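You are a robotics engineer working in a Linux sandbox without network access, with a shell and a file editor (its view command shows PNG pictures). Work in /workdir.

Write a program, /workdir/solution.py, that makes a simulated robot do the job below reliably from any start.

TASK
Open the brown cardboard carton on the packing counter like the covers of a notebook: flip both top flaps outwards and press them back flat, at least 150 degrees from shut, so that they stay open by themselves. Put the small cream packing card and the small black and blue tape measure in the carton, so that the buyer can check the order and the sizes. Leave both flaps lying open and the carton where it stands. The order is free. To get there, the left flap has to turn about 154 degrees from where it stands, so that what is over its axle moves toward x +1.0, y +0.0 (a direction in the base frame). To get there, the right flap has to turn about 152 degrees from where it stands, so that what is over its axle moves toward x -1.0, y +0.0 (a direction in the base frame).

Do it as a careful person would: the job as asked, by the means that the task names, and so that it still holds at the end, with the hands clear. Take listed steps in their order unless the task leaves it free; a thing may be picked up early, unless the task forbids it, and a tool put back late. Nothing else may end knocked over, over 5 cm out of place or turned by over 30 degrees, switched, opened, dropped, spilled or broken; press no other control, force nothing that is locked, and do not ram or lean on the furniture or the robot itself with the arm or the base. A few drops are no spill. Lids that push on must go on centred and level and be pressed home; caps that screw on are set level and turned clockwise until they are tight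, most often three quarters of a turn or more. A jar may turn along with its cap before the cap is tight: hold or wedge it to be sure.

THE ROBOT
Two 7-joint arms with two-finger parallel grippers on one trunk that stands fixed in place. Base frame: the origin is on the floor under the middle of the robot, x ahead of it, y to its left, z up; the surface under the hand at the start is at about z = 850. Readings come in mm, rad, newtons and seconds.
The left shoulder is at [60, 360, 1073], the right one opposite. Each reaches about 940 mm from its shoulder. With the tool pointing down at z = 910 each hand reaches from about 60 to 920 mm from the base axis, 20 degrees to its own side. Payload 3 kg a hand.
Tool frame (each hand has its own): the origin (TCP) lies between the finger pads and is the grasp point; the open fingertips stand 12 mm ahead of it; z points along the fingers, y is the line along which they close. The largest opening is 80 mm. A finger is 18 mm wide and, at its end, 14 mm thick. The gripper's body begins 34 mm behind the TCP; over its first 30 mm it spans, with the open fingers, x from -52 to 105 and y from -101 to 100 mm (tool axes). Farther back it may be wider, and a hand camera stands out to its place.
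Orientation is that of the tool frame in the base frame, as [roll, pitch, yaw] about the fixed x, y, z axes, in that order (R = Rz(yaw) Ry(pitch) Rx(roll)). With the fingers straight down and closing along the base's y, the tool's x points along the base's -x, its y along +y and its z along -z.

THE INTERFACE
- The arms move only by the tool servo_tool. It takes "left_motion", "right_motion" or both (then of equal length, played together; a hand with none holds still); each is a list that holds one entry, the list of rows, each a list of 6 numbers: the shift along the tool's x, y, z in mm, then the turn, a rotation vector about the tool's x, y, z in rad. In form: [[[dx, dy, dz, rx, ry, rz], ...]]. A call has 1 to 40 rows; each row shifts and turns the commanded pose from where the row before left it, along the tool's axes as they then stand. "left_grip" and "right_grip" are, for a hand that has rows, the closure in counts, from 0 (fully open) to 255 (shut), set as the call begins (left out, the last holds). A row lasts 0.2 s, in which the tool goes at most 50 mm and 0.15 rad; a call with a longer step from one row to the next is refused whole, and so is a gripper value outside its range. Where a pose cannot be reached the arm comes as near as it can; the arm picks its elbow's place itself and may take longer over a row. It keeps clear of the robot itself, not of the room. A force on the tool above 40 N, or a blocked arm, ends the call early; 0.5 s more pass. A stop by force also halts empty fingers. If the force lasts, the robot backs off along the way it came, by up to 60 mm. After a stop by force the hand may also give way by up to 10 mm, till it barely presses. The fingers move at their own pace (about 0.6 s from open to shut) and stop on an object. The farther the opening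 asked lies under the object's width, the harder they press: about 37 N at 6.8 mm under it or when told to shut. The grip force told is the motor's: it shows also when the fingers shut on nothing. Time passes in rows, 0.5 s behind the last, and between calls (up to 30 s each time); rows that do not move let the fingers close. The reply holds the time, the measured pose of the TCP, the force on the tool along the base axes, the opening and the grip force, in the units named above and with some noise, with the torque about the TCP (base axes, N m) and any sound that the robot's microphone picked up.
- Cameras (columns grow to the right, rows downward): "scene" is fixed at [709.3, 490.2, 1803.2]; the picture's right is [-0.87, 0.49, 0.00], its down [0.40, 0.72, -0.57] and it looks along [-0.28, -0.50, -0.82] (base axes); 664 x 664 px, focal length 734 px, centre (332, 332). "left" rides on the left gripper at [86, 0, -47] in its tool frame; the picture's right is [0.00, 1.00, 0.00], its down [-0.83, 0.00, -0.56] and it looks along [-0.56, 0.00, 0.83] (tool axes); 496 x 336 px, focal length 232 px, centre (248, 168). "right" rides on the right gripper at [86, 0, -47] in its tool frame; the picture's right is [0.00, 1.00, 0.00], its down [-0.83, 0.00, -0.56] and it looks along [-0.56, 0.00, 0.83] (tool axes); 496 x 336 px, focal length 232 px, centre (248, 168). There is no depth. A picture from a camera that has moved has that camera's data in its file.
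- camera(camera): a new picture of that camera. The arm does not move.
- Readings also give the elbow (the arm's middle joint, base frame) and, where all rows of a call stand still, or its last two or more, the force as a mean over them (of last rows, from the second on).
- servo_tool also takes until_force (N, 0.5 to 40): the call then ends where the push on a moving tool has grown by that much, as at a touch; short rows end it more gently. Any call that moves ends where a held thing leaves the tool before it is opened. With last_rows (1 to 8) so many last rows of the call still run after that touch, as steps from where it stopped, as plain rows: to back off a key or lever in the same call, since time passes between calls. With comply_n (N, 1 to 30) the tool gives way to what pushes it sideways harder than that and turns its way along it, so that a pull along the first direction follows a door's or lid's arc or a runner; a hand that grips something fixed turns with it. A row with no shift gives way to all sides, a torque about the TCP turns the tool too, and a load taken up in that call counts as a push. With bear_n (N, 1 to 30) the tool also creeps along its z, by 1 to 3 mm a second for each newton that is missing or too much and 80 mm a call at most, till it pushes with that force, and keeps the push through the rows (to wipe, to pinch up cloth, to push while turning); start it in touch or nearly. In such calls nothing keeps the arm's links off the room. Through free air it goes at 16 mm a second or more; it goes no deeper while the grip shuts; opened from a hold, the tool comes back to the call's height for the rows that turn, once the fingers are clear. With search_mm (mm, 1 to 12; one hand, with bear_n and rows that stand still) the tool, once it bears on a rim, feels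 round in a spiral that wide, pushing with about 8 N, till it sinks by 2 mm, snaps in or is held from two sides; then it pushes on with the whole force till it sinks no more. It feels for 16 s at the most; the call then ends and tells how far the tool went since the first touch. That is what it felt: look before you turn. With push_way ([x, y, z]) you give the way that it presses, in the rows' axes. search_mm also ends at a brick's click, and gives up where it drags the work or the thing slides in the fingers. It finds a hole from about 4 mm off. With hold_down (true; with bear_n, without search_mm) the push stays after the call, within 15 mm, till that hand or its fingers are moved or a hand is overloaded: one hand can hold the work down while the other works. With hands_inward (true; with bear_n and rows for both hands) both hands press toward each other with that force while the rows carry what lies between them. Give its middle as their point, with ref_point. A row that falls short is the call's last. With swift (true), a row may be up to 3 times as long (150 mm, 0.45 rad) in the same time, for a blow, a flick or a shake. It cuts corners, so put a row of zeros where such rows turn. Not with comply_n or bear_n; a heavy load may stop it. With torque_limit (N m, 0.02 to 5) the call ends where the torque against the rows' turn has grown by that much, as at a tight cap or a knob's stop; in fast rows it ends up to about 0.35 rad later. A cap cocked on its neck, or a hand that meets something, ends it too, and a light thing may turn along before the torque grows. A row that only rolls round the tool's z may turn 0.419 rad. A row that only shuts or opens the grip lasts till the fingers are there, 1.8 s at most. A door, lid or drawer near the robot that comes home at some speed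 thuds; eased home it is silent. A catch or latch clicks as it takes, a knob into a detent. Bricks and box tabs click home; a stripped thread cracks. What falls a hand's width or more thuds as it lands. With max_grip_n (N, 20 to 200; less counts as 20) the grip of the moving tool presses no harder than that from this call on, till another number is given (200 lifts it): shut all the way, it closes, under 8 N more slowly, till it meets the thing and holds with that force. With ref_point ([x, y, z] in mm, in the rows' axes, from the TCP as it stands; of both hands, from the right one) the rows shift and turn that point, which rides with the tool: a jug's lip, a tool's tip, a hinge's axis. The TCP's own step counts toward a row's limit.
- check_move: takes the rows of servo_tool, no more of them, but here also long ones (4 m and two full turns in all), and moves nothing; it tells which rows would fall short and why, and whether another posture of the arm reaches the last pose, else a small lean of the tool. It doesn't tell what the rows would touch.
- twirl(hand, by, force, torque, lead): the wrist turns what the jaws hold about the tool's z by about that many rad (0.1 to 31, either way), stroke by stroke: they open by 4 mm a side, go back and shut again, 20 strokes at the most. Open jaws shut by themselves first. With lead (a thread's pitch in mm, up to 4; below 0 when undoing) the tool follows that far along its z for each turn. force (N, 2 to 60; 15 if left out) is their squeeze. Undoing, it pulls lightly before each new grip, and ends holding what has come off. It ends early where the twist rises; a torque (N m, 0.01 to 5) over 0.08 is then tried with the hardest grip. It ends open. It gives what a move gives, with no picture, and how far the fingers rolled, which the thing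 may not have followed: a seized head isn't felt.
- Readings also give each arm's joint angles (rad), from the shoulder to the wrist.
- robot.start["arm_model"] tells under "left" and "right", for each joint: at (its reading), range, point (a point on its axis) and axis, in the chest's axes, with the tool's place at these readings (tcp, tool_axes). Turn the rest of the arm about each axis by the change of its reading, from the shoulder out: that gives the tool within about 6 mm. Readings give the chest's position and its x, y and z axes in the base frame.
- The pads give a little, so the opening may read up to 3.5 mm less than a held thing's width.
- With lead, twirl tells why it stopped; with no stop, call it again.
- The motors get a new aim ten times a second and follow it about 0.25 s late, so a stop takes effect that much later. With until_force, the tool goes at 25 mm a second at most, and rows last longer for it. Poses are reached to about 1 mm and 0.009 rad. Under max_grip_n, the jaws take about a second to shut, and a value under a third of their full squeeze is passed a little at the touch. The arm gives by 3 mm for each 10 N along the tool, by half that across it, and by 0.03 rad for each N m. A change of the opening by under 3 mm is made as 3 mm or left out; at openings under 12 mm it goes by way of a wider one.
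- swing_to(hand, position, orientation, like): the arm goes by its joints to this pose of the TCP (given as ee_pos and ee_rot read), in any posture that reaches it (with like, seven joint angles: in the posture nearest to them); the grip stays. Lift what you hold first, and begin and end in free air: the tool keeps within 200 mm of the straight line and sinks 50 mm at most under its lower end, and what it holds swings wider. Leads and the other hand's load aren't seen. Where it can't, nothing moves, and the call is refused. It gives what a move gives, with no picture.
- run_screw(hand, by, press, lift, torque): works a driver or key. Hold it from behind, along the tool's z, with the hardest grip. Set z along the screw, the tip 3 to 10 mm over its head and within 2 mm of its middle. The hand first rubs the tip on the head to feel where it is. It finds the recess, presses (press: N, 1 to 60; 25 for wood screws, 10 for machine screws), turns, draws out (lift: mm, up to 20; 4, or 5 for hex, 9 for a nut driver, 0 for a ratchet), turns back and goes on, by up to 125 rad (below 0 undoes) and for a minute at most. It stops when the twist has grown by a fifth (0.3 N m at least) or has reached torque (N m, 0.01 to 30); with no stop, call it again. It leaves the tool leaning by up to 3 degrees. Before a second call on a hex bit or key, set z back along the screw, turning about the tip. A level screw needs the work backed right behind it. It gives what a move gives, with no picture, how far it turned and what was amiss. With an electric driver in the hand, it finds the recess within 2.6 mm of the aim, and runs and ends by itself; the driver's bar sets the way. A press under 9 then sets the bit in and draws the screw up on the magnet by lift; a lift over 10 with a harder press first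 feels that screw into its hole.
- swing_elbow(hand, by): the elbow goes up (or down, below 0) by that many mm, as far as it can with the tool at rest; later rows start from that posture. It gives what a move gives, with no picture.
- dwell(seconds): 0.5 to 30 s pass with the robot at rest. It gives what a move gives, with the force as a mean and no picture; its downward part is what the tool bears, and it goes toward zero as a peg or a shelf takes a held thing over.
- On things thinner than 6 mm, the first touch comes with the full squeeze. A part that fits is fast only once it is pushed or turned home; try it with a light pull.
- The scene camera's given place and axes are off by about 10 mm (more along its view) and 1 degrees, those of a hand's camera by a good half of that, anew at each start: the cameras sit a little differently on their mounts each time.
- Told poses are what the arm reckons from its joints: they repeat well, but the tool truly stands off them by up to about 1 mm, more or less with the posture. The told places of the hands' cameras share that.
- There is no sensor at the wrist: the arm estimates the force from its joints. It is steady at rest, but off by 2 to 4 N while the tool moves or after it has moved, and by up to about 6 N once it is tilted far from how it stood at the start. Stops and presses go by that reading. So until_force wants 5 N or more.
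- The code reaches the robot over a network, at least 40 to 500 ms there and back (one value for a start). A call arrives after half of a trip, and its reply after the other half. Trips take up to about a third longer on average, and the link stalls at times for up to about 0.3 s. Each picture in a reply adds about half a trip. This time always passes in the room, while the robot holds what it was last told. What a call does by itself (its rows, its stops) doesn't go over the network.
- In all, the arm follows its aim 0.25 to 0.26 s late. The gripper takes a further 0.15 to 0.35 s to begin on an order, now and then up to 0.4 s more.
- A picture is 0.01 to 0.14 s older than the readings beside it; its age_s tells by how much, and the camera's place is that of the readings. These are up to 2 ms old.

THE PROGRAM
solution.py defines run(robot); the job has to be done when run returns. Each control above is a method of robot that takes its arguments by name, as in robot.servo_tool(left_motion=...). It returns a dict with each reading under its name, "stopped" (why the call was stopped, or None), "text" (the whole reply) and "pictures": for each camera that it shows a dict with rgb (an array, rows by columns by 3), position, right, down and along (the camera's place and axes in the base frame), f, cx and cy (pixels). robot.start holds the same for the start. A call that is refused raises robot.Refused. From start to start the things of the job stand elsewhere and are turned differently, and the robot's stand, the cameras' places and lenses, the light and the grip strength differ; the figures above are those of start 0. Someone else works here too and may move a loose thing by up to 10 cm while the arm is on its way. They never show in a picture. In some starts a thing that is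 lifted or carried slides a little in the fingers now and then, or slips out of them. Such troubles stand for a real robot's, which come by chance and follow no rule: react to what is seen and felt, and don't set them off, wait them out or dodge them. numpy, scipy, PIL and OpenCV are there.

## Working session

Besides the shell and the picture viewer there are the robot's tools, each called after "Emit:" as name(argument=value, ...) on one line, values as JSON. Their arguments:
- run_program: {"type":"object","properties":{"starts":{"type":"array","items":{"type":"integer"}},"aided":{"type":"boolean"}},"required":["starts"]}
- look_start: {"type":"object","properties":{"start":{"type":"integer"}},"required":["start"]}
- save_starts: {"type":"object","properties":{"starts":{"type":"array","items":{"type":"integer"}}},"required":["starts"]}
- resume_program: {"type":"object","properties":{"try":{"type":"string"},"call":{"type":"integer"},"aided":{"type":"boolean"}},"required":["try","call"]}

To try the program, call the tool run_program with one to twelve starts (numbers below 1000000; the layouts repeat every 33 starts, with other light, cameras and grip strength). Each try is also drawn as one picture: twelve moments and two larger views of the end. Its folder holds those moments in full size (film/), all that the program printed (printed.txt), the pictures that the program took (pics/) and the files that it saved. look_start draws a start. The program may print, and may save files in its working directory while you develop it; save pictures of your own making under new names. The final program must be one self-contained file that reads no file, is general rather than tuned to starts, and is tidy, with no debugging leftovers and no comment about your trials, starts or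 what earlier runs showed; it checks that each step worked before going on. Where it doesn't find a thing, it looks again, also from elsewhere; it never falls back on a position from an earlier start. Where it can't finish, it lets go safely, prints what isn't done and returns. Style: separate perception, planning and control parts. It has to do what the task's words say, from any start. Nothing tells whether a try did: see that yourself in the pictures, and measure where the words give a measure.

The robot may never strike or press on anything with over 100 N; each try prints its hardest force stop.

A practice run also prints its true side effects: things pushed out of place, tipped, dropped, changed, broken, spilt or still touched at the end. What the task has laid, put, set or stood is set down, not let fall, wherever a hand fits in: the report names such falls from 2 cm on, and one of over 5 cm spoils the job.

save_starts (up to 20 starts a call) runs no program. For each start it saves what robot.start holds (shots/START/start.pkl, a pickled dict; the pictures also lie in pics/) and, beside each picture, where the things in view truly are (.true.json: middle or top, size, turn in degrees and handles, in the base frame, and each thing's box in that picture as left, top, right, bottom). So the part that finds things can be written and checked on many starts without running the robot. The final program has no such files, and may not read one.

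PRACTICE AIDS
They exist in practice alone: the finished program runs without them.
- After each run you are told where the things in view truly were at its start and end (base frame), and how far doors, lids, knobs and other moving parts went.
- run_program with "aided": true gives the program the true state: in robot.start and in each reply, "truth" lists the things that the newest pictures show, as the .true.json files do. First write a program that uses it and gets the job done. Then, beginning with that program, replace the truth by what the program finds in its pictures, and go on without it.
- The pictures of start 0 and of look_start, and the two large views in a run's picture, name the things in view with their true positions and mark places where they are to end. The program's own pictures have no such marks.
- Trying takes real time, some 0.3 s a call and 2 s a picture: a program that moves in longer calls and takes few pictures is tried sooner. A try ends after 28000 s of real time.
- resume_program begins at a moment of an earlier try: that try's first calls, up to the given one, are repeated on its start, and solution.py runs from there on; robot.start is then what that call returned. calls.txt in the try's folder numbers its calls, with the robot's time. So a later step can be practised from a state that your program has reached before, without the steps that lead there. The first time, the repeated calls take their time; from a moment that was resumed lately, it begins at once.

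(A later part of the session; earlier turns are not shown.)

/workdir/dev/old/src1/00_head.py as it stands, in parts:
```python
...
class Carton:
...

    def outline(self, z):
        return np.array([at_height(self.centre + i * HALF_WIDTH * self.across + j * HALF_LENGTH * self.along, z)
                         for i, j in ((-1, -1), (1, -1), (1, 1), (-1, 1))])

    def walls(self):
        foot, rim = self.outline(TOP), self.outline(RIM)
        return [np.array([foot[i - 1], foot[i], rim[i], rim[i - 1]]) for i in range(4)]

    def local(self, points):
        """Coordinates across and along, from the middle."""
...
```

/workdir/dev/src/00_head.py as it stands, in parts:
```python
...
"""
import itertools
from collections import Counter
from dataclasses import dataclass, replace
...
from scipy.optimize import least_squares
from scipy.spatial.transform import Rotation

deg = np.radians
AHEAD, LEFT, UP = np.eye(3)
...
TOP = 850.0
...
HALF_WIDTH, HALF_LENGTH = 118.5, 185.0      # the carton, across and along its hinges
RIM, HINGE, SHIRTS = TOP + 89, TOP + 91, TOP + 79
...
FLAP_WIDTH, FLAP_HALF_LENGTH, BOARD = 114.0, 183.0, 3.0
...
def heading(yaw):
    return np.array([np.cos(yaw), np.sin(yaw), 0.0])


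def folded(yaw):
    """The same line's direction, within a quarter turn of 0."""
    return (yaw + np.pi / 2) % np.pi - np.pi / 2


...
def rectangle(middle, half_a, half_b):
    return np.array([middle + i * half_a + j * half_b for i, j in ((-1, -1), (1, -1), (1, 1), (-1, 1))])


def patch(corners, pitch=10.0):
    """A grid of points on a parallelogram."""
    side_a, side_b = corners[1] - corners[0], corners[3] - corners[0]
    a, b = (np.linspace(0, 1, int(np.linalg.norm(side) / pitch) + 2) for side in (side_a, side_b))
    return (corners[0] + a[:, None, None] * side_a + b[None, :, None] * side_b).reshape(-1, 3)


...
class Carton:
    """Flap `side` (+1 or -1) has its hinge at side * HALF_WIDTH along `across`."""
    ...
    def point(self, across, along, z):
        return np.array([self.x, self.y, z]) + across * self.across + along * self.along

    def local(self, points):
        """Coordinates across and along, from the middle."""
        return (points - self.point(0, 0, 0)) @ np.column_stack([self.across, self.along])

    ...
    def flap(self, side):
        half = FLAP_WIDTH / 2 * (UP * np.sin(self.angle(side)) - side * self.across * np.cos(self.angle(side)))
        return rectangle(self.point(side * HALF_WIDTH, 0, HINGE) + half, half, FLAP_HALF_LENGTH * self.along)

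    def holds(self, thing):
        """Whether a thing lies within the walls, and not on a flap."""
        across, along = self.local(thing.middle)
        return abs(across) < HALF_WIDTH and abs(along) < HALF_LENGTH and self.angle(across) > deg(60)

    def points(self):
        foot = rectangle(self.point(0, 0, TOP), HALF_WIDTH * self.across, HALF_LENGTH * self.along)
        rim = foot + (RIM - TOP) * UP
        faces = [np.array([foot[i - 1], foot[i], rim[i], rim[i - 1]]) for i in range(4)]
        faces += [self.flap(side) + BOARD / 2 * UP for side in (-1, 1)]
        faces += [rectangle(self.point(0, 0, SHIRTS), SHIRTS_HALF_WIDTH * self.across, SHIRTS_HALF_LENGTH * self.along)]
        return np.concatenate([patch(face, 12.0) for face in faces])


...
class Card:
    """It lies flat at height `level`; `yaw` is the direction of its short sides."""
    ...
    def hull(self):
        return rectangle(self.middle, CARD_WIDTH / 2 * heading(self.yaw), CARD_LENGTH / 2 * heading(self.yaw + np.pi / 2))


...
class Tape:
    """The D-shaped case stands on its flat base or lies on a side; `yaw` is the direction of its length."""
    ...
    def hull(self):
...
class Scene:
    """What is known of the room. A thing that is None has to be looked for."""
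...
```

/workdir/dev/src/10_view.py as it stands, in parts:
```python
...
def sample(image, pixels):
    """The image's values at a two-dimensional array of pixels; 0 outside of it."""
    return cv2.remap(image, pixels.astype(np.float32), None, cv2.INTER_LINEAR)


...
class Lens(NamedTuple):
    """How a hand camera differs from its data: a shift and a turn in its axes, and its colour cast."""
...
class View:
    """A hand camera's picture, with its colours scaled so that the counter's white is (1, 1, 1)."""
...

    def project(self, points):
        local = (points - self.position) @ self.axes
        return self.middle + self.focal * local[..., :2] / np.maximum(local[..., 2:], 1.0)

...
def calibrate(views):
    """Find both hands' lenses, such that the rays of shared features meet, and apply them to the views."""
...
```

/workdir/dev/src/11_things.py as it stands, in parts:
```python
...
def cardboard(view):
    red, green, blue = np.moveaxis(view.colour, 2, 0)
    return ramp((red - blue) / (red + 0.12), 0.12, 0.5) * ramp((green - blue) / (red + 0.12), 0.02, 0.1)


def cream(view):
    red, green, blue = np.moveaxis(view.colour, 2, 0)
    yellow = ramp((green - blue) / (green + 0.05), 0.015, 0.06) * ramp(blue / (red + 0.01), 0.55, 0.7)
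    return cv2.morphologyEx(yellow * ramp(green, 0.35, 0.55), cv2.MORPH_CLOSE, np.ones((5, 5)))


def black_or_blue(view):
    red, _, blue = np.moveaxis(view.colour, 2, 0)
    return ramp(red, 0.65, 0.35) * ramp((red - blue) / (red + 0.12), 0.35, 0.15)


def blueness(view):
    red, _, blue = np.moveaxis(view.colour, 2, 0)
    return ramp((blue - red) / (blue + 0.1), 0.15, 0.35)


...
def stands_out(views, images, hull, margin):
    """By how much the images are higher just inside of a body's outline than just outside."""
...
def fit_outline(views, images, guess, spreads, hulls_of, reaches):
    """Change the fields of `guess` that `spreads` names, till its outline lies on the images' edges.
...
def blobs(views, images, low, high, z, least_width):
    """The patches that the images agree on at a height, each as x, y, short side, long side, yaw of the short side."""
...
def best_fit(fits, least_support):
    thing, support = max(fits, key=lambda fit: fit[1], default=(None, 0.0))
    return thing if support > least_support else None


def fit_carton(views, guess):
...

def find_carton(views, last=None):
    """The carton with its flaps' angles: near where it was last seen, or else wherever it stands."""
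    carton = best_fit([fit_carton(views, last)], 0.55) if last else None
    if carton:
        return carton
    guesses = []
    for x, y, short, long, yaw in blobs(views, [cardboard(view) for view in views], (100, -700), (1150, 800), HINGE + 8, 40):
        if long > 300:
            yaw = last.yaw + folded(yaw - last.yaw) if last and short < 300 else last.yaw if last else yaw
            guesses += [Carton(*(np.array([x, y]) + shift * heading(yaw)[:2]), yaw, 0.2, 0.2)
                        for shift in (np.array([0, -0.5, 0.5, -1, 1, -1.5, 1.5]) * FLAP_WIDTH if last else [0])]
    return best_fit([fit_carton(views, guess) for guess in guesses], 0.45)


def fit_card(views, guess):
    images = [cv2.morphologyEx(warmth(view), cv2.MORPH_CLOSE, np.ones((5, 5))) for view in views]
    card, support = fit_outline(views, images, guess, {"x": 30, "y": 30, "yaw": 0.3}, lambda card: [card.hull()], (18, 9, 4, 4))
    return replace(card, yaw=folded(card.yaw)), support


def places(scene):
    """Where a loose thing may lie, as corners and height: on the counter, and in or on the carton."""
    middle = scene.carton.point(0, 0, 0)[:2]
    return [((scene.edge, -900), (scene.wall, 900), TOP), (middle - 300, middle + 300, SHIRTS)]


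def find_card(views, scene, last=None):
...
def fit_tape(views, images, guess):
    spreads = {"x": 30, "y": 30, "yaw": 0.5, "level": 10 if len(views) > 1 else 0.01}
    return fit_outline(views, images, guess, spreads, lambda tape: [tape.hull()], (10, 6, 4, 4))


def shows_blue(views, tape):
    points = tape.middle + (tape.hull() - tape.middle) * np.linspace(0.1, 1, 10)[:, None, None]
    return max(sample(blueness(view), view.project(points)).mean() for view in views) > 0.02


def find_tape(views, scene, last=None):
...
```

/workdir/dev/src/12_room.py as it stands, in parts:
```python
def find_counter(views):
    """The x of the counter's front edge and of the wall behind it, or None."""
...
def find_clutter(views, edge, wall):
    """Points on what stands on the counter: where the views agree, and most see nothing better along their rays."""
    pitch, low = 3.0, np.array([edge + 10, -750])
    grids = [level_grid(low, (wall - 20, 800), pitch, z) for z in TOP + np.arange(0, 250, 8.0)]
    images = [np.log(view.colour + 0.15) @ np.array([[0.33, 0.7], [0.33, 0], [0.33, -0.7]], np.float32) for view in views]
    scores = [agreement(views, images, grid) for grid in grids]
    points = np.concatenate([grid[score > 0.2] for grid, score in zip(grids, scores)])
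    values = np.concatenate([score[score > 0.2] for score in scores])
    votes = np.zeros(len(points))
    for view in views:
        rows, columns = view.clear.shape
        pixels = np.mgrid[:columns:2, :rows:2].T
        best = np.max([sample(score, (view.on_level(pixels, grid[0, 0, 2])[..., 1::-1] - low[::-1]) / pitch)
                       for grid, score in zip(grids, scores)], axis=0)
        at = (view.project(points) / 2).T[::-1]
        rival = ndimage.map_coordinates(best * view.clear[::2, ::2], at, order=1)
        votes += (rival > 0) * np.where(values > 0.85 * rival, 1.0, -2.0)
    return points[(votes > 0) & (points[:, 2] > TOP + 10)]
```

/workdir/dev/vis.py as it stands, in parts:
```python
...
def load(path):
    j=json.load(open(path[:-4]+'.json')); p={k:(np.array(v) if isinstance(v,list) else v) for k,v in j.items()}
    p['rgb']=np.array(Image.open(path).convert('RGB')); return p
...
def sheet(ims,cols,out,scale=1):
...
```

Emit:
run_program(starts=[2,8,19,23,29,17], aided=true)

```text
start 2: the program ran to its end; ended at 13 s after 15 calls; force stops 0; side effects: none; picture: runs/013_start2/film.png
truly, at the start (base frame, mm): left flap middle [582.0, 50.0, 952.0], turned to 10.8 degrees (shut 0.0, open 170.0); right flap middle [458.0, 50.0, 954.0], turned to 12.9 degrees (shut 0.0, open 170.0); packing card middle [410.0, -370.0, 850.0], turned -90.0 degrees; unsealed red-marked Brivenn t-shirt carton middle [520.0, 50.0, 895.0], turned -180.0 degrees; tape measure middle [469.0, 274.0, 883.0], turned 171.0 degrees; rubber stamp middle [580.0, -280.0, 889.0], turned -90.0 degrees; ink pad middle [760.0, -270.0, 858.0], turned -90.0 degrees; lid middle [800.0, 150.0, 1060.0], turned -90.0 degrees; bagged t-shirt middle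 [518.0, 48.0, 917.0]; tape dispenser middle [810.0, -70.0, 886.0], turned -90.0 degrees; bagged t-shirt middle [519.0, 51.0, 892.0]; bagged t-shirt middle [520.0, 53.0, 867.0]; cash box lid middle [741.0, -510.0, 913.0], turned to -0.0 degrees (shut 0.0, open 105.0)
truly, at the end (base frame, mm): left flap middle [582.0, 50.0, 952.0], turned to 10.8 degrees (shut 0.0, open 170.0); right flap middle [458.0, 50.0, 954.0], turned to 12.9 degrees (shut 0.0, open 170.0); packing card middle [410.0, -370.0, 850.0], turned -90.0 degrees; unsealed red-marked Brivenn t-shirt carton middle [520.0, 50.0, 895.0], turned -180.0 degrees; tape measure middle [469.0, 274.0, 883.0], turned 171.0 degrees; rubber stamp middle [580.0, -280.0, 889.0], turned -90.0 degrees
truly, parts that move: left flap turns from 0 (shut) to 170 (open) degrees: 10.8 at the start, 10.8 to 10.8 on the way, 10.8 at the end; right flap turns from 0 (shut) to 170 (open) degrees: 12.9 at the start, 12.9 to 12.9 on the way, 12.9 at the end; cash box lid turns from 0 (shut) to 105 (open) degrees: -0 at the start, -0 to -0 on the way, -0 at the end; cash box key turns from 0 (shut) to 90 (open) degrees: 0 at the start, 0 to 0 on the way, 0 at the end
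(((550, 150.0, 1340), (646.0, 200.0), 150), ((550, -380.0, 1330), (556.0, -320.0), 215)) (np.float64(6.758557970209302), np.float64(18.830884704853663)) None

start 8: the program ran to its end; ended at 14 s after 15 calls; force stops 0; side effects: none; picture: runs/013_start8/film.png
truly, at the start (base frame, mm): left flap middle [492.0, 30.0, 952.0], turned to 10.8 degrees (shut 0.0, open 170.0); right flap middle [406.0, 119.0, 954.0], turned to 12.9 degrees (shut 0.0, open 170.0); packing card middle [360.0, -370.0, 850.0], turned -90.0 degrees; unsealed red-marked Brivenn t-shirt carton middle [449.0, 74.0, 895.0], turned 134.0 degrees; tape measure middle [640.0, 385.0, 883.0], turned -116.0 degrees; lid middle [750.0, 150.0, 1060.0], turned -90.0 degrees; bagged t-shirt middle [446.0, 74.0, 917.0]; bagged t-shirt middle [449.0, 75.0, 892.0]; bagged t-shirt middle [451.0, 76.0, 867.0]; rubber stamp middle [530.0, -280.0, 889.0], turned -90.0 degrees; water bottle middle [750.0, 150.0, 956.0], turned -90.0 degrees; ink pad middle [710.0, -270.0, 858.0], turned -90.0 degrees; tumbler middle [750.0, 270.0, 896.0], turned -90.0 degrees; tape dispenser middle [760.0, -70.0, 886.0], turned -90.0 degrees
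truly, at the end (base frame, mm): left flap middle [492.0, 30.0, 952.0], turned to 10.8 degrees (shut 0.0, open 170.0); right flap middle [406.0, 119.0, 954.0], turned to 12.9 degrees (shut 0.0, open 170.0); packing card middle [360.0, -370.0, 850.0], turned -90.0 degrees; unsealed red-marked Brivenn t-shirt carton middle [449.0, 74.0, 895.0], turned 134.0 degrees; tape measure middle [640.0, 385.0, 883.0], turned -116.0 degrees
truly, parts that move: left flap turns from 0 (shut) to 170 (open) degrees: 10.8 at the start, 10.8 to 10.8 on the way, 10.8 at the end; right flap turns from 0 (shut) to 170 (open) degrees: 12.9 at the start, 12.9 to 12.9 on the way, 12.9 at the end; cash box key turns from 0 (shut) to 90 (open) degrees: 0 at the start, 0 to 0 on the way, 0 at the end; cash box lid turns from 0 (shut) to 105 (open) degrees: -0 at the start, -0 to -0 on the way, -0 at the end; iron heat dial turns from 0 (shut) to 270 (open) degrees: 0 at the start, 0 to 0 on the way, 0 at the end
(((550, 174.0, 1340), (596.0, 224.0), 150), ((550, -356.0, 1330), (506.0, -296.0), 215)) (np.float64(5.43373316149774), np.float64(1.842433683993311)) None

start 19: the program ran to its end; ended at 21 s after 15 calls; force stops 0; side effects: none; picture: runs/013_start19/film.png
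truly, at the start (base frame, mm): left flap middle [754.0, 123.0, 952.0], turned to 10.8 degrees (shut 0.0, open 170.0); right flap middle [633.0, 95.0, 954.0], turned to 12.9 degrees (shut 0.0, open 170.0); packing card middle [560.0, -320.0, 850.0], turned -90.0 degrees; unsealed red-marked Brivenn t-shirt carton middle [694.0, 109.0, 895.0], turned -167.0 degrees; tape measure middle [519.0, 441.0, 883.0], turned -16.0 degrees; bagged t-shirt middle [693.0, 107.0, 917.0]; bagged t-shirt middle [693.0, 109.0, 892.0]; bagged t-shirt middle [694.0, 112.0, 867.0]
truly, at the end (base frame, mm): left flap middle [754.0, 123.0, 952.0], turned to 10.8 degrees (shut 0.0, open 170.0); right flap middle [633.0, 95.0, 954.0], turned to 12.9 degrees (shut 0.0, open 170.0); packing card middle [560.0, -320.0, 850.0], turned -90.0 degrees; unsealed red-marked Brivenn t-shirt carton middle [694.0, 109.0, 895.0], turned -167.0 degrees; tape measure middle [519.0, 441.0, 883.0], turned -16.0 degrees
truly, parts that move: left flap turns from 0 (shut) to 170 (open) degrees: 10.8 at the start, 10.8 to 10.8 on the way, 10.8 at the end; right flap turns from 0 (shut) to 170 (open) degrees: 12.9 at the start, 12.9 to 12.9 on the way, 12.9 at the end

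start 23: the program ran to its end; ended at 15 s after 15 calls; force stops 0; side effects: none; picture: runs/013_start23/film.png
truly, at the start (base frame, mm): left flap middle [727.0, -15.0, 952.0], turned to 10.8 degrees (shut 0.0, open 170.0); right flap middle [669.0, 95.0, 954.0], turned to 12.9 degrees (shut 0.0, open 170.0); packing card middle [610.0, -420.0, 850.0], turned -90.0 degrees; unsealed red-marked Brivenn t-shirt carton middle [698.0, 40.0, 895.0], turned 118.0 degrees; tape measure middle [807.0, 304.0, 883.0], turned -58.0 degrees; bagged t-shirt middle [695.0, 41.0, 917.0]; bagged t-shirt middle [698.0, 41.0, 892.0]; bagged t-shirt middle [701.0, 41.0, 867.0]
truly, at the end (base frame, mm): left flap middle [727.0, -15.0, 952.0], turned to 10.8 degrees (shut 0.0, open 170.0); right flap middle [669.0, 95.0, 954.0], turned to 12.9 degrees (shut 0.0, open 170.0); packing card middle [610.0, -420.0, 850.0], turned -90.0 degrees; unsealed red-marked Brivenn t-shirt carton middle [698.0, 40.0, 895.0], turned 118.0 degrees; tape measure middle [807.0, 304.0, 883.0], turned -58.0 degrees
truly, parts that move: left flap turns from 0 (shut) to 170 (open) degrees: 10.8 at the start, 10.8 to 10.8 on the way, 10.8 at the end; right flap turns from 0 (shut) to 170 (open) degrees: 12.9 at the start, 12.9 to 12.9 on the way, 12.9 at the end

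start 29: the program ran to its end; ended at 14 s after 15 calls; force stops 0; side effects: none; picture: runs/013_start29/film.png
truly, at the start (base frame, mm): left flap middle [510.0, 8.0, 952.0], turned to 10.8 degrees (shut 0.0, open 170.0); right flap middle [387.0, 22.0, 954.0], turned to 12.9 degrees (shut 0.0, open 170.0); packing card middle [360.0, -370.0, 850.0], turned -90.0 degrees; unsealed red-marked Brivenn t-shirt carton middle [449.0, 15.0, 895.0], turned 173.0 degrees; tape measure middle [650.0, 270.0, 883.0], turned 29.0 degrees; lid middle [750.0, 150.0, 1060.0], turned -90.0 degrees; water bottle middle [750.0, 150.0, 956.0], turned -90.0 degrees; rubber stamp middle [530.0, -280.0, 889.0], turned -90.0 degrees; tumbler middle [750.0, 270.0, 896.0], turned -90.0 degrees; bagged t-shirt middle [447.0, 13.0, 917.0]; pen pot middle [760.0, 410.0, 899.0], turned -90.0 degrees; bagged t-shirt middle [448.0, 16.0, 892.0]; ink pad middle [710.0, -270.0, 858.0], turned -90.0 degrees
truly, at the end (base frame, mm): left flap middle [510.0, 8.0, 952.0], turned to 10.8 degrees (shut 0.0, open 170.0); right flap middle [387.0, 22.0, 954.0], turned to 12.9 degrees (shut 0.0, open 170.0); packing card middle [360.0, -370.0, 850.0], turned -90.0 degrees; unsealed red-marked Brivenn t-shirt carton middle [449.0, 15.0, 895.0], turned 173.0 degrees; tape measure middle [650.0, 270.0, 883.0], turned 29.0 degrees
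truly, parts that move: left flap turns from 0 (shut) to 170 (open) degrees: 10.8 at the start, 10.8 to 10.8 on the way, 10.8 at the end; right flap turns from 0 (shut) to 170 (open) degrees: 12.9 at the start, 12.9 to 12.9 on the way, 12.9 at the end; cash box key turns from 0 (shut) to 90 (open) degrees: 0 at the start, 0 to 0 on the way, 0 at the end; cash box lid turns from 0 (shut) to 105 (open) degrees: -0 at the start, -0 to -0 on the way, -0 at the end
(((550, 115.0, 1340), (596.0, 165.0), 150), ((550, -415.0, 1330), (506.0, -355.0), 215)) (np.float64(26.088023871196263), np.float64(19.21565067158507)) None

start 17: the program ran to its end; ended at 14 s after 15 calls; force stops 0; side effects: none; picture: runs/013_start17/film.png
truly, at the start (base frame, mm): left flap middle [635.0, 102.0, 952.0], turned to 10.8 degrees (shut 0.0, open 170.0); right flap middle [591.0, -14.0, 954.0], turned to 12.9 degrees (shut 0.0, open 170.0); packing card middle [510.0, -420.0, 850.0], turned -90.0 degrees; unsealed red-marked Brivenn t-shirt carton middle [613.0, 44.0, 895.0], turned -110.0 degrees; tape measure middle [602.0, 289.0, 883.0], turned -87.0 degrees; bagged t-shirt middle [614.0, 42.0, 917.0]; bagged t-shirt middle [612.0, 43.0, 892.0]; rubber stamp middle [680.0, -330.0, 889.0], turned -90.0 degrees; bagged t-shirt middle [610.0, 45.0, 867.0]
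truly, at the end (base frame, mm): left flap middle [635.0, 102.0, 952.0], turned to 10.8 degrees (shut 0.0, open 170.0); right flap middle [591.0, -14.0, 954.0], turned to 12.9 degrees (shut 0.0, open 170.0); packing card middle [510.0, -420.0, 850.0], turned -90.0 degrees; unsealed red-marked Brivenn t-shirt carton middle [613.0, 44.0, 895.0], turned -110.0 degrees; tape measure middle [602.0, 289.0, 883.0], turned -87.0 degrees
truly, parts that move: left flap turns from 0 (shut) to 170 (open) degrees: 10.8 at the start, 10.8 to 10.8 on the way, 10.8 at the end; right flap turns from 0 (shut) to 170 (open) degrees: 12.9 at the start, 12.9 to 12.9 on the way, 12.9 at the end
```

```bash
cd /workdir/dev; cat > t1.py <<'E'
import glob,time,sys,pickle
exec(''.join(open(f).read() for f in sorted(glob.glob('src/[012]*.py'))))
np.set_printoptions(precision=1,suppress=True,linewidth=200)
def T(tr,k): return [t for n,t in tr.items() if k in n][0]
def cerr(c,tr):
    if c is None: return None
    t=T(tr,'carton'); l=np.array(T(tr,'left flap')['pivot'])-T(tr,'right flap')['pivot']; yaw=np.arctan2(l[1],l[0])
    return np.array([c.x-t['centre'][0],c.y-t['centre'][1],np.degrees(c.yaw-yaw),np.degrees(c.plus_angle),np.degrees(c.minus_angle)])
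def oerr(c,t,off=0):
    return c and np.array([*(c.middle-t['centre']),np.degrees(folded(c.yaw-deg(t['yaw']+off)))])
def loadsurvey(d):
    out,tr=pickle.load(open(d+'/survey.pkl','rb'))
    if len(out[0])==2: out=[(c,r['pictures'][c],80) for c,r in out]
    return [View(p,c,o,Lens()) for c,p,o in out],tr
if __name__=='__main__':
  for d in sorted(glob.glob('../runs/013_*')+glob.glob('../runs/008_*')):
    views,tr=loadsurvey(d); t0=time.time()
    c0=find_carton(views[:4]); e0=find_counter(views[:4]); t1=time.time()
    m=calibrate(views); t2=time.time()
    c=find_carton(views); e=find_counter(views); K=T(tr,'packing card'); sc=Scene(*e,c,None); t3=time.time()
    k=find_card(views,sc); t4=time.time(); t=find_tape(views,sc); t5=time.time()
    print(d[8:],np.diff([t0,t1,t2,t3,t4,t5]),'first',cerr(c0,tr),e0 and np.array(e0)-K['centre'][0],'edge',np.array(e)-K['centre'][0])
    print('   carton',cerr(c,tr),'%.2f'%fit_carton(views,c)[1],'card',oerr(k,K,90),k and '%.2f'%fit_card(views,k)[1],'tape',oerr(t,T(tr,'tape measure')),t and (t.upright,'%.2f'%fit_tape(views,[black_or_blue(v) for v in views],t)[1]))
E
python3 t1.py
```

```text
008_start41 [0.3 1.1 0.4 0.1 0.6] first [-4.9  0.5 -0.5 11.5 11.6] [-115.8  484. ] edge [-113.3  490. ]
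   carton [-0.4 -0.4  0.2 11.6 12.6] 0.92 card [ 0.7 -0.9  0.5 -0.1] 0.79 tape [ 1.5  0.6 -1.2 -2.3] (True, '0.86')
008_start45 [0.2 1.  0.4 0.1 0.5] first [ 2.2  8.4  0.1  8.7 10.8] [-114.9  486. ] edge [-115.6  490. ]
   carton [ 0.5  1.2  0.  10.7 12.9] 0.85 card [ 1.1  0.9  0.5 -0.1] 1.00 tape [ 1.4  3.6 -1.   0.9] (True, '0.89')
008_start48 [0.2 1.3 0.4 0.1 0.5] first [-1.7  2.1  0.3  9.2 11.9] [-113.8  490. ] edge [-113.5  488. ]
   carton [ 0.2  0.3 -0.  10.  12.3] 1.00 card [ 0.4  1.   0.5 -0.1] 1.00 tape [ 1.1  0.2 -0.5  0.9] (True, '0.62')
008_start51 [0.2 1.2 0.4 0.1 0.6] first [ 2.1 -0.7 -0.9  6.5 48.8] [-115.5  486. ] edge [-114.3  488. ]
   carton [-0.3 -0.3 -0.1  9.2 12.2] 0.91 card [-1.4  0.9  0.5 -0.2] 1.00 tape [ 0.9 -0.7 -4.1  2. ] (True, '0.87')
008_start56 [0.2 1.3 0.4 0.1 0.5] first [ 0.3 -1.1  0.4  8.1 10. ] [-115.  478.] edge [-114.4  490. ]
   carton [ 0.3 -1.2 -0.  10.4 13. ] 0.93 card [-0.3 -0.6  0.5 -0.3] 1.00 tape [ 1.4 -0.8 -1.4 -0.5] (True, '0.90')
008_start68 [0.2 1.1 0.4 0.1 0.3] first [ 4.1  0.7 -0.2  8.8 11.8] [-109.2  490. ] edge [-114.1  486. ]
   carton [ 0.2  0.5 -0.   9.3 12.6] 0.99 card [-0.5  0.2  0.5 -0.1] 1.00 tape None None
013_start17 [0.2 2.6 0.6 0.1 1.5] first None [-114.  470.] edge [-115.4  488. ]
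   carton [-0.1  0.3 -0.1 10.9 13.3] 0.96 card [-0.3 -0.3  0.5 -0.1] 1.00 tape [ 0.7  0.3 -1.7  0.7] (True, '0.82')
013_start19 [0.3 2.6 0.6 0.1 1.1] first [ 3.1  3.5 -0.6 11.1 15.4] [-141.4  404. ] edge [-115.2  490. ]
   carton [ 0.5 -0.9 -0.2 10.2 13.1] 0.88 card [-0.4 -1.1  0.5 -0.3] 1.00 tape [-0.4 -0.3 -0.7  0.5] (True, '0.85')
013_start2 [0.2 2.7 0.7 0.1 1.3] first [-1.8  5.2  0.   9.3 12.8] [-125.2  478. ] edge [-115.4  486. ]
   carton [-0.7  0.9 -0.   9.9 13.1] 0.99 card [-1.4  0.7  0.5 -0.1] 0.97 tape None None
013_start23 [0.3 3.  0.7 0.2 1.1] first [-0.2  5.3  0.2  8.7 11. ] [-169.7  476. ] edge [-114.9  490. ]
   carton [ 0.7 -1.2 -0.1 10.7 12. ] 0.87 card [-0.3 -0.6  0.5 -0.2] 0.99 tape [ 2.9 -1.1 -3.1 -0.2] (True, '0.84')
013_start29 [0.3 2.1 0.6 0.2 1.5] first [ 0.  -1.2 -0.2  5.5  6.5] [-109.7  486. ] edge [-113.8  488. ]
   carton [ 0.1 -0.2  0.1 10.3 12.2] 0.99 card [ 0.4 -0.3  0.5 -0.1] 0.94 tape [ 0.6 -0.2 -0.   0.7] (True, '0.92')
013_start8 [0.2 3.2 0.7 0.2 1.4] first [-4.8 -6.3  0.1  8.2  9.2] [-102.7  498. ] edge [-114.3  486. ]
   carton [-0.8 -0.8 -0.2 11.  12.3] 0.84 card [-0.3  0.2  0.5  0.1] 1.00 tape [ 1.  -2.1 -1.5 -0.2] (True, '0.85')
```

```bash
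cd /workdir/dev; cat > t2.py <<'E'
from t1 import *
from vis import sheet
ims=[]
for d in ('013_start2','008_start68'):
    views,tr=loadsurvey('../runs/'+d); calibrate(views); t=T(tr,'tape measure'); m=Tape(*t['centre'][:2],deg(t['yaw']),TOP,True)
    a=[];b=[]
    for v in [v for v in views if v.hand=='left'][-4:]+[views[-1]]:
        u=v.project(m.middle).astype(int)
        for L,im in((a,np.clip(v.colour*200,0,255).astype(np.uint8)),(b,np.dstack([black_or_blue(v)*255]*3).astype(np.uint8))):
            im=cv2.copyMakeBorder(im,200,200,200,200,0); c=cv2.resize(im[u[1]+165:u[1]+235,u[0]+165:u[0]+235],None,fx=3,fy=3,interpolation=cv2.INTER_CUBIC)
            cv2.polylines(c,[cv2.convexHull(((v.project(m.hull())-u+35.5)*3).astype(np.int32))],True,(0,255,0),1); L.append(c)
    ims+=a+b
    im=[black_or_blue(v) for v in views]
    print([np.round(x,1) for x in blobs(views,im,(300,0),(900,600),883,15)],fit_tape(views,im,m),shows_blue(views,m))
sheet(ims,5,'a.png')
E
python3 t2.py
cat > t3.py <<'E'
from t1 import *
from vis import sheet
ims=[]
for d in sorted(glob.glob('../runs/013_*')):
    views,tr=loadsurvey(d); calibrate(views); e=find_counter(views); t0=time.time(); P=find_clutter(views,*e); print(d,len(P),time.time()-t0)
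    H=np.zeros((220,520),np.float32); i=((P[:,0]-e[0])/3).astype(int); j=((P[:,1]+750)/3).astype(int); np.maximum.at(H,(219-i,519-j),P[:,2]-TOP)
    im=cv2.applyColorMap(np.clip(H,0,255).astype(np.uint8),cv2.COLORMAP_TURBO)[...,::-1].copy(); im[H==0]=255
    K=np.array(T(tr,'packing card')['centre'])
    for o in ((170,90),(10,-200),(390,520),(390,640),(400,780)):
        cv2.circle(im,(int(519-(K[1]+o[1]+750)/3),int(219-(K[0]+o[0]-e[0])/3)),17,(0,0,0),1)
    ims.append(im)
sheet(ims,2,'b.png',1.4)
E
python3 t3.py
```

```text
[array([462.6, 275.2,  37.5,  60.2,   1.3]), array([823.9, 430.2,  79.9, 178.2,  -0.8])] (Tape(x=np.float64(468.719339935832), y=np.float64(273.9411024904631), yaw=np.float64(2.9745411186507913), level=np.float64(850.021736464409), upright=True), np.float64(0.48884381338742394)) True
[array([450. , 291. ,  12.7,  12.7,   0.8]), array([738. , 582. ,  17. ,  17. ,   0.8]), array([796.5, 409.5,  75. ,  81. ,  -1.6])] (Tape(x=np.float64(470.38467521078155), y=np.float64(273.4564911060115), yaw=np.float64(2.9873736981749692), level=np.float64(849.4069253967966), upright=True), np.float64(0.4973404255319149)) True
../runs/013_start17 27080 4.56588888168335
../runs/013_start19 24237 4.755535364151001
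../runs/013_start2 30075 4.341792821884155
../runs/013_start23 28258 4.082053899765015
../runs/013_start29 24518 4.035982131958008
../runs/013_start8 18096 4.384676218032837
```

View /workdir/dev/a.png

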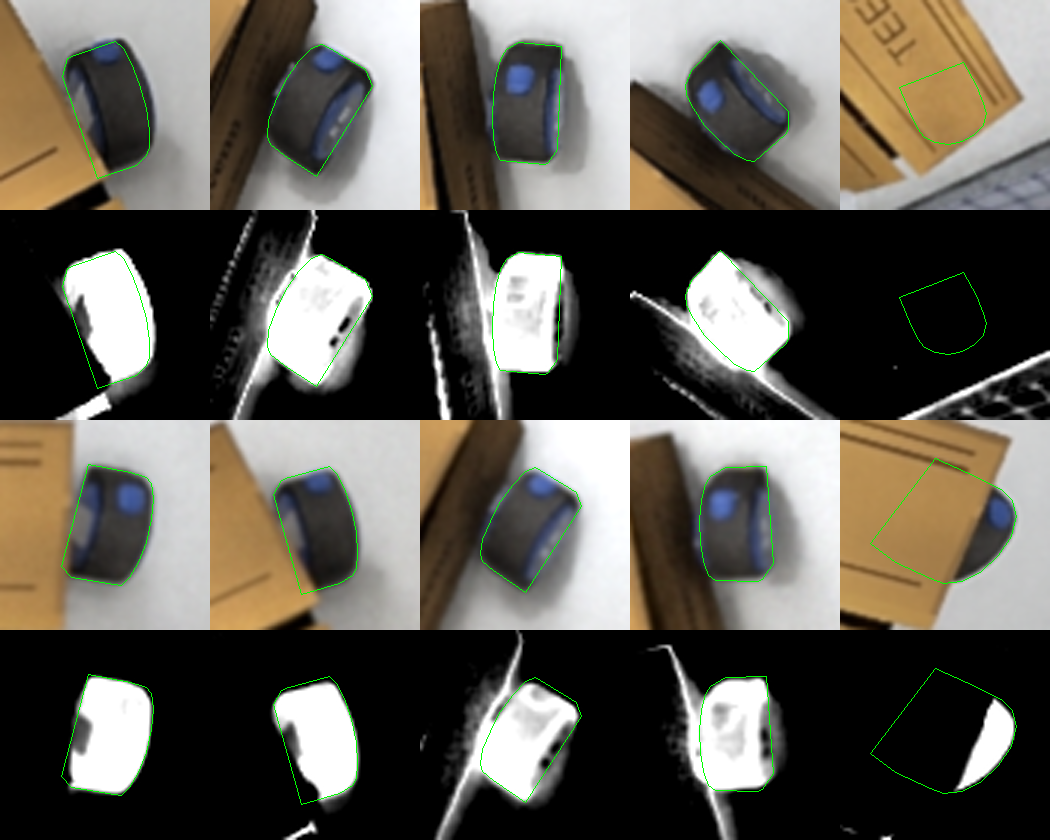

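View /workdir/dev/b.png

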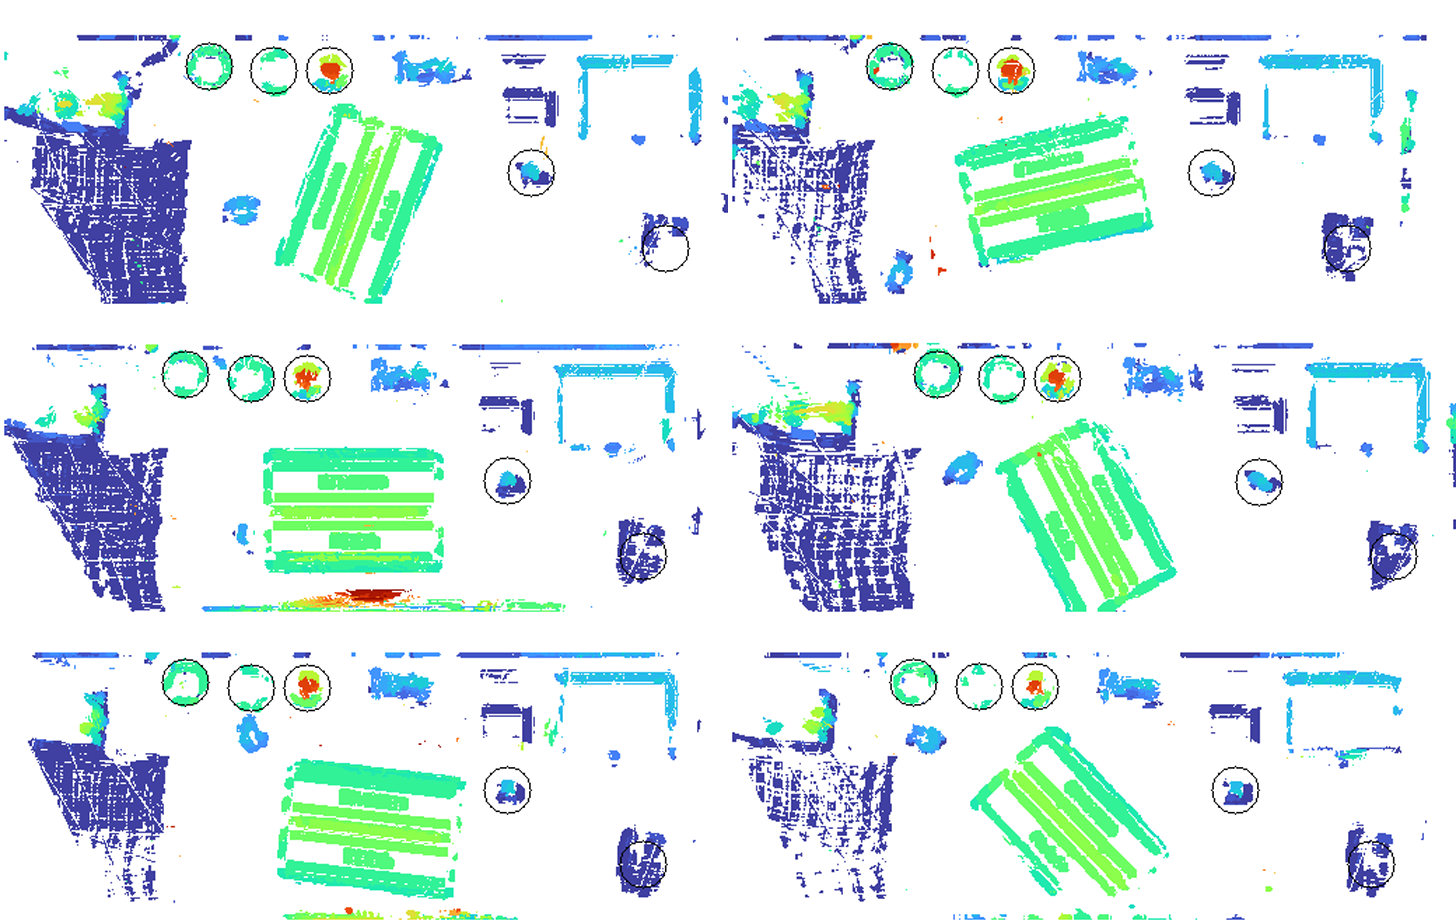

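```bash
cd /workdir/dev; python3 - <<'E'
import re
s=open('src/00_head.py').read()
s=s.replace('import itertools\n','import copy\nimport itertools\n')
s=s.replace('''    def points(self):
        foot = rectangle(self.point(0, 0, TOP), HALF_WIDTH * self.across, HALF_LENGTH * self.along)
        rim = foot + (RIM - TOP) * UP
''','''    def outline(self, z):
        return rectangle(self.point(0, 0, z), HALF_WIDTH * self.across, HALF_LENGTH * self.along)

    def hulls(self):
        return [np.concatenate([self.outline(TOP), self.outline(HINGE)]), self.flap(1), self.flap(-1)]

    def points(self):
        foot, rim = self.outline(TOP), self.outline(RIM)
''')
open('src/00_head.py','w').write(s)
s=open('src/10_view.py').read()
s=s.replace('''    def project(self, points):''','''    def without(self, hulls):
        """The same view, with what these convex bodies cover left out."""
        view = copy.copy(self)
        view.clear = self.clear.copy()
        for hull in hulls:
            pixels = np.clip(self.project(hull), -1e4, 1e4).astype(np.int32)
            cv2.fillConvexPoly(view.clear, cv2.convexHull(pixels), 0.0)
        return view

    def project(self, points):''')
open('src/10_view.py','w').write(s)
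s=open('src/11_things.py').read()
a=s.index('def places(scene)')
s=s[:a]+'''def places(views, scene):
    """Where a loose thing may lie, as views, corners and height: in or on the carton, and on the counter."""
    middle = scene.carton.point(0, 0, 0)[:2]
    around = [view.without(scene.carton.hulls()) for view in views]
    return [(views, middle - 300, middle + 300, SHIRTS), (around, (scene.edge, -900), (scene.wall, 900), TOP)]


def find_card(views, scene, last=None):
    """The card: near where it is expected, or else wherever it lies."""
    card = best_fit([fit_card(views, last)], 0.6) if last else None
    if card:
        return card
    images, fits = [cream(view) for view in views], []
    for some, low, high, level in places(views, scene):
        for x, y, short, long, yaw in blobs(some, images, low, high, level, 25):
            guess = Card(x, y, yaw, level)
            if 70 < long < 170 and short < 110 and (level == SHIRTS) == scene.carton.holds(guess):
                fits.append(fit_card(some, guess))
    return best_fit(fits, 0.5)


def fit_tape(views, images, guess):
    spreads = {"x": 30, "y": 30, "yaw": 0.5, "level": 10 if len(views) > 1 else 0.01}
    return fit_outline(views, images, guess, spreads, lambda tape: [tape.hull()], (10, 6, 4, 4))


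def shows_blue(views, tape):
    points = tape.middle + (tape.hull() - tape.middle) * np.linspace(0.1, 1, 10)[:, None, None]
    return max(sample(blueness(view), view.project(points)).mean() for view in views) > 0.02


def find_tape(views, scene, last=None):
    """The tape measure: near where it is expected, or else wherever it stands or lies."""
    images, fits = [black_or_blue(view) for view in views], []
    for some, low, high, level in places(views, scene):
        if last and abs(last.level - level) < 40:
            tape = best_fit([fit_tape(some, images, last)], 0.7)
            if tape:
                return tape
        for upright in (True, False):
            for x, y, _, long, _ in blobs(some, images, low, high, Tape(0, 0, 0, level, upright).middle[2], 15):
                choices = [Tape(x, y, yaw, level, upright) for yaw in deg(np.arange(0, 180 if upright else 360, 20))]
                if 35 < long < 130 and shows_blue(some, choices[0]):
                    scores = [stands_out(some, images, tape.hull(), 5.0) for tape in choices]
                    fits.append(fit_tape(some, images, choices[np.argmax(scores)]))
    return best_fit(fits, 0.55)


'''
s=s.replace('''def find_carton(views, last=None):''','''def brown_patches(views):
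    patches = blobs(views, [cardboard(view) for view in views], (100, -700), (1150, 800), HINGE + 8, 40)
    return sorted((patch for patch in patches if patch[3] > 250), key=lambda patch: -patch[2] * patch[3])


def find_carton(views, last=None):''')
a=s.index('    guesses = []\n    for x, y, short, long, yaw in blobs(views, [cardboard'); b=s.index('def fit_card(')
s=s[:a]+'''    guesses = []
    for x, y, _, _, yaw in brown_patches(views):
        yaw, shifts = (last.yaw, np.arange(-1.5, 1.6, 0.25) * FLAP_WIDTH) if last else (yaw, [0])
        guesses += [Carton(*(np.array([x, y]) + shift * heading(yaw)[:2]), yaw, 0.2, 0.2) for shift in shifts]
    return best_fit([fit_carton(views, guess) for guess in guesses], 0.55)


'''+s[b:]
open('src/11_things.py','w').write(s)
s=open('src/12_room.py').read()
s=s.replace('''    pitch, low = 3.0, np.array([edge + 10, -750])
''','''    pitch, low = 3.0, np.array([edge + 10, -750])
    floor = np.array([(x, y, TOP) for x in (edge - 250, edge + 4) for y in (-250, 250)])
    views = [view.without([floor + (view.position[1] + y) * LEFT for y in (-450, 0, 450)]) for view in views]
''')
s=s.replace('''    return points[(votes > 0) & (points[:, 2] > TOP + 10)]
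''','''    points = points[(votes > 0) & (points[:, 2] > TOP + 10)]
    return points[cKDTree(points).query_ball_point(points, 14.0, return_length=True) >= 24]


def columns_under(points, scene):
    """Solid columns under the points that belong to none of the things of the job."""
    other = np.any(np.abs(scene.carton.local(points)) > np.array([HALF_WIDTH, HALF_LENGTH]) + 22, axis=1)
    for thing, radius in ((scene.tape, 52), (scene.card, 70)):
        if thing:
            other &= np.linalg.norm((points - thing.middle)[:, :2], axis=1) > radius
    tops = {}
    for x, y, z in points[other]:
        cell = (round(x / 12) * 12, round(y / 12) * 12)
        tops[cell] = max(z, tops.get(cell, TOP))
    return np.array([(x, y, z) for (x, y), top in tops.items() for z in np.arange(top, TOP, -25)]).reshape(-1, 3)
''')
open('src/12_room.py','w').write(s)
s=open('src/00_head.py').read()
s=s.replace('from scipy.spatial.transform','from scipy.spatial import cKDTree\nfrom scipy.spatial.transform')
open('src/00_head.py','w').write(s)
E
python3 t1.py | grep -o 'tape.*'; python3 t3.py
```

```text
tape [ 1.5  0.7 -1.3 -2.3] (True, '0.86')
tape [ 1.4  3.6 -1.1  0.8] (True, '0.89')
tape [ 1.   0.4 -0.8  0.6] (True, '0.62')
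tape [ 0.9 -0.7 -4.2  2.1] (True, '0.87')
tape [ 1.5 -0.9 -1.5 -0.5] (True, '0.90')
tape [ 1.4 -0.2 -0.7  0.4] (True, '0.50')
tape [ 0.7  0.3 -1.7  0.7] (True, '0.82')
tape [-0.4 -0.3 -0.7  0.5] (True, '0.85')
tape [-0.2  1.3 -1.   1.4] (True, '0.49')
tape [ 2.9 -1.2 -3.2 -0.3] (True, '0.84')
tape [ 0.5 -0.3 -0.   0.7] (True, '0.92')
tape [ 1.  -2.1 -1.7 -0.3] (True, '0.85')
../runs/013_start17 25879 4.5569891929626465
../runs/013_start19 22246 3.836960792541504
../runs/013_start2 25487 3.875380754470825
../runs/013_start23 26438 4.119818925857544
../runs/013_start29 22437 3.8472330570220947
../runs/013_start8 15970 3.7583138942718506
```

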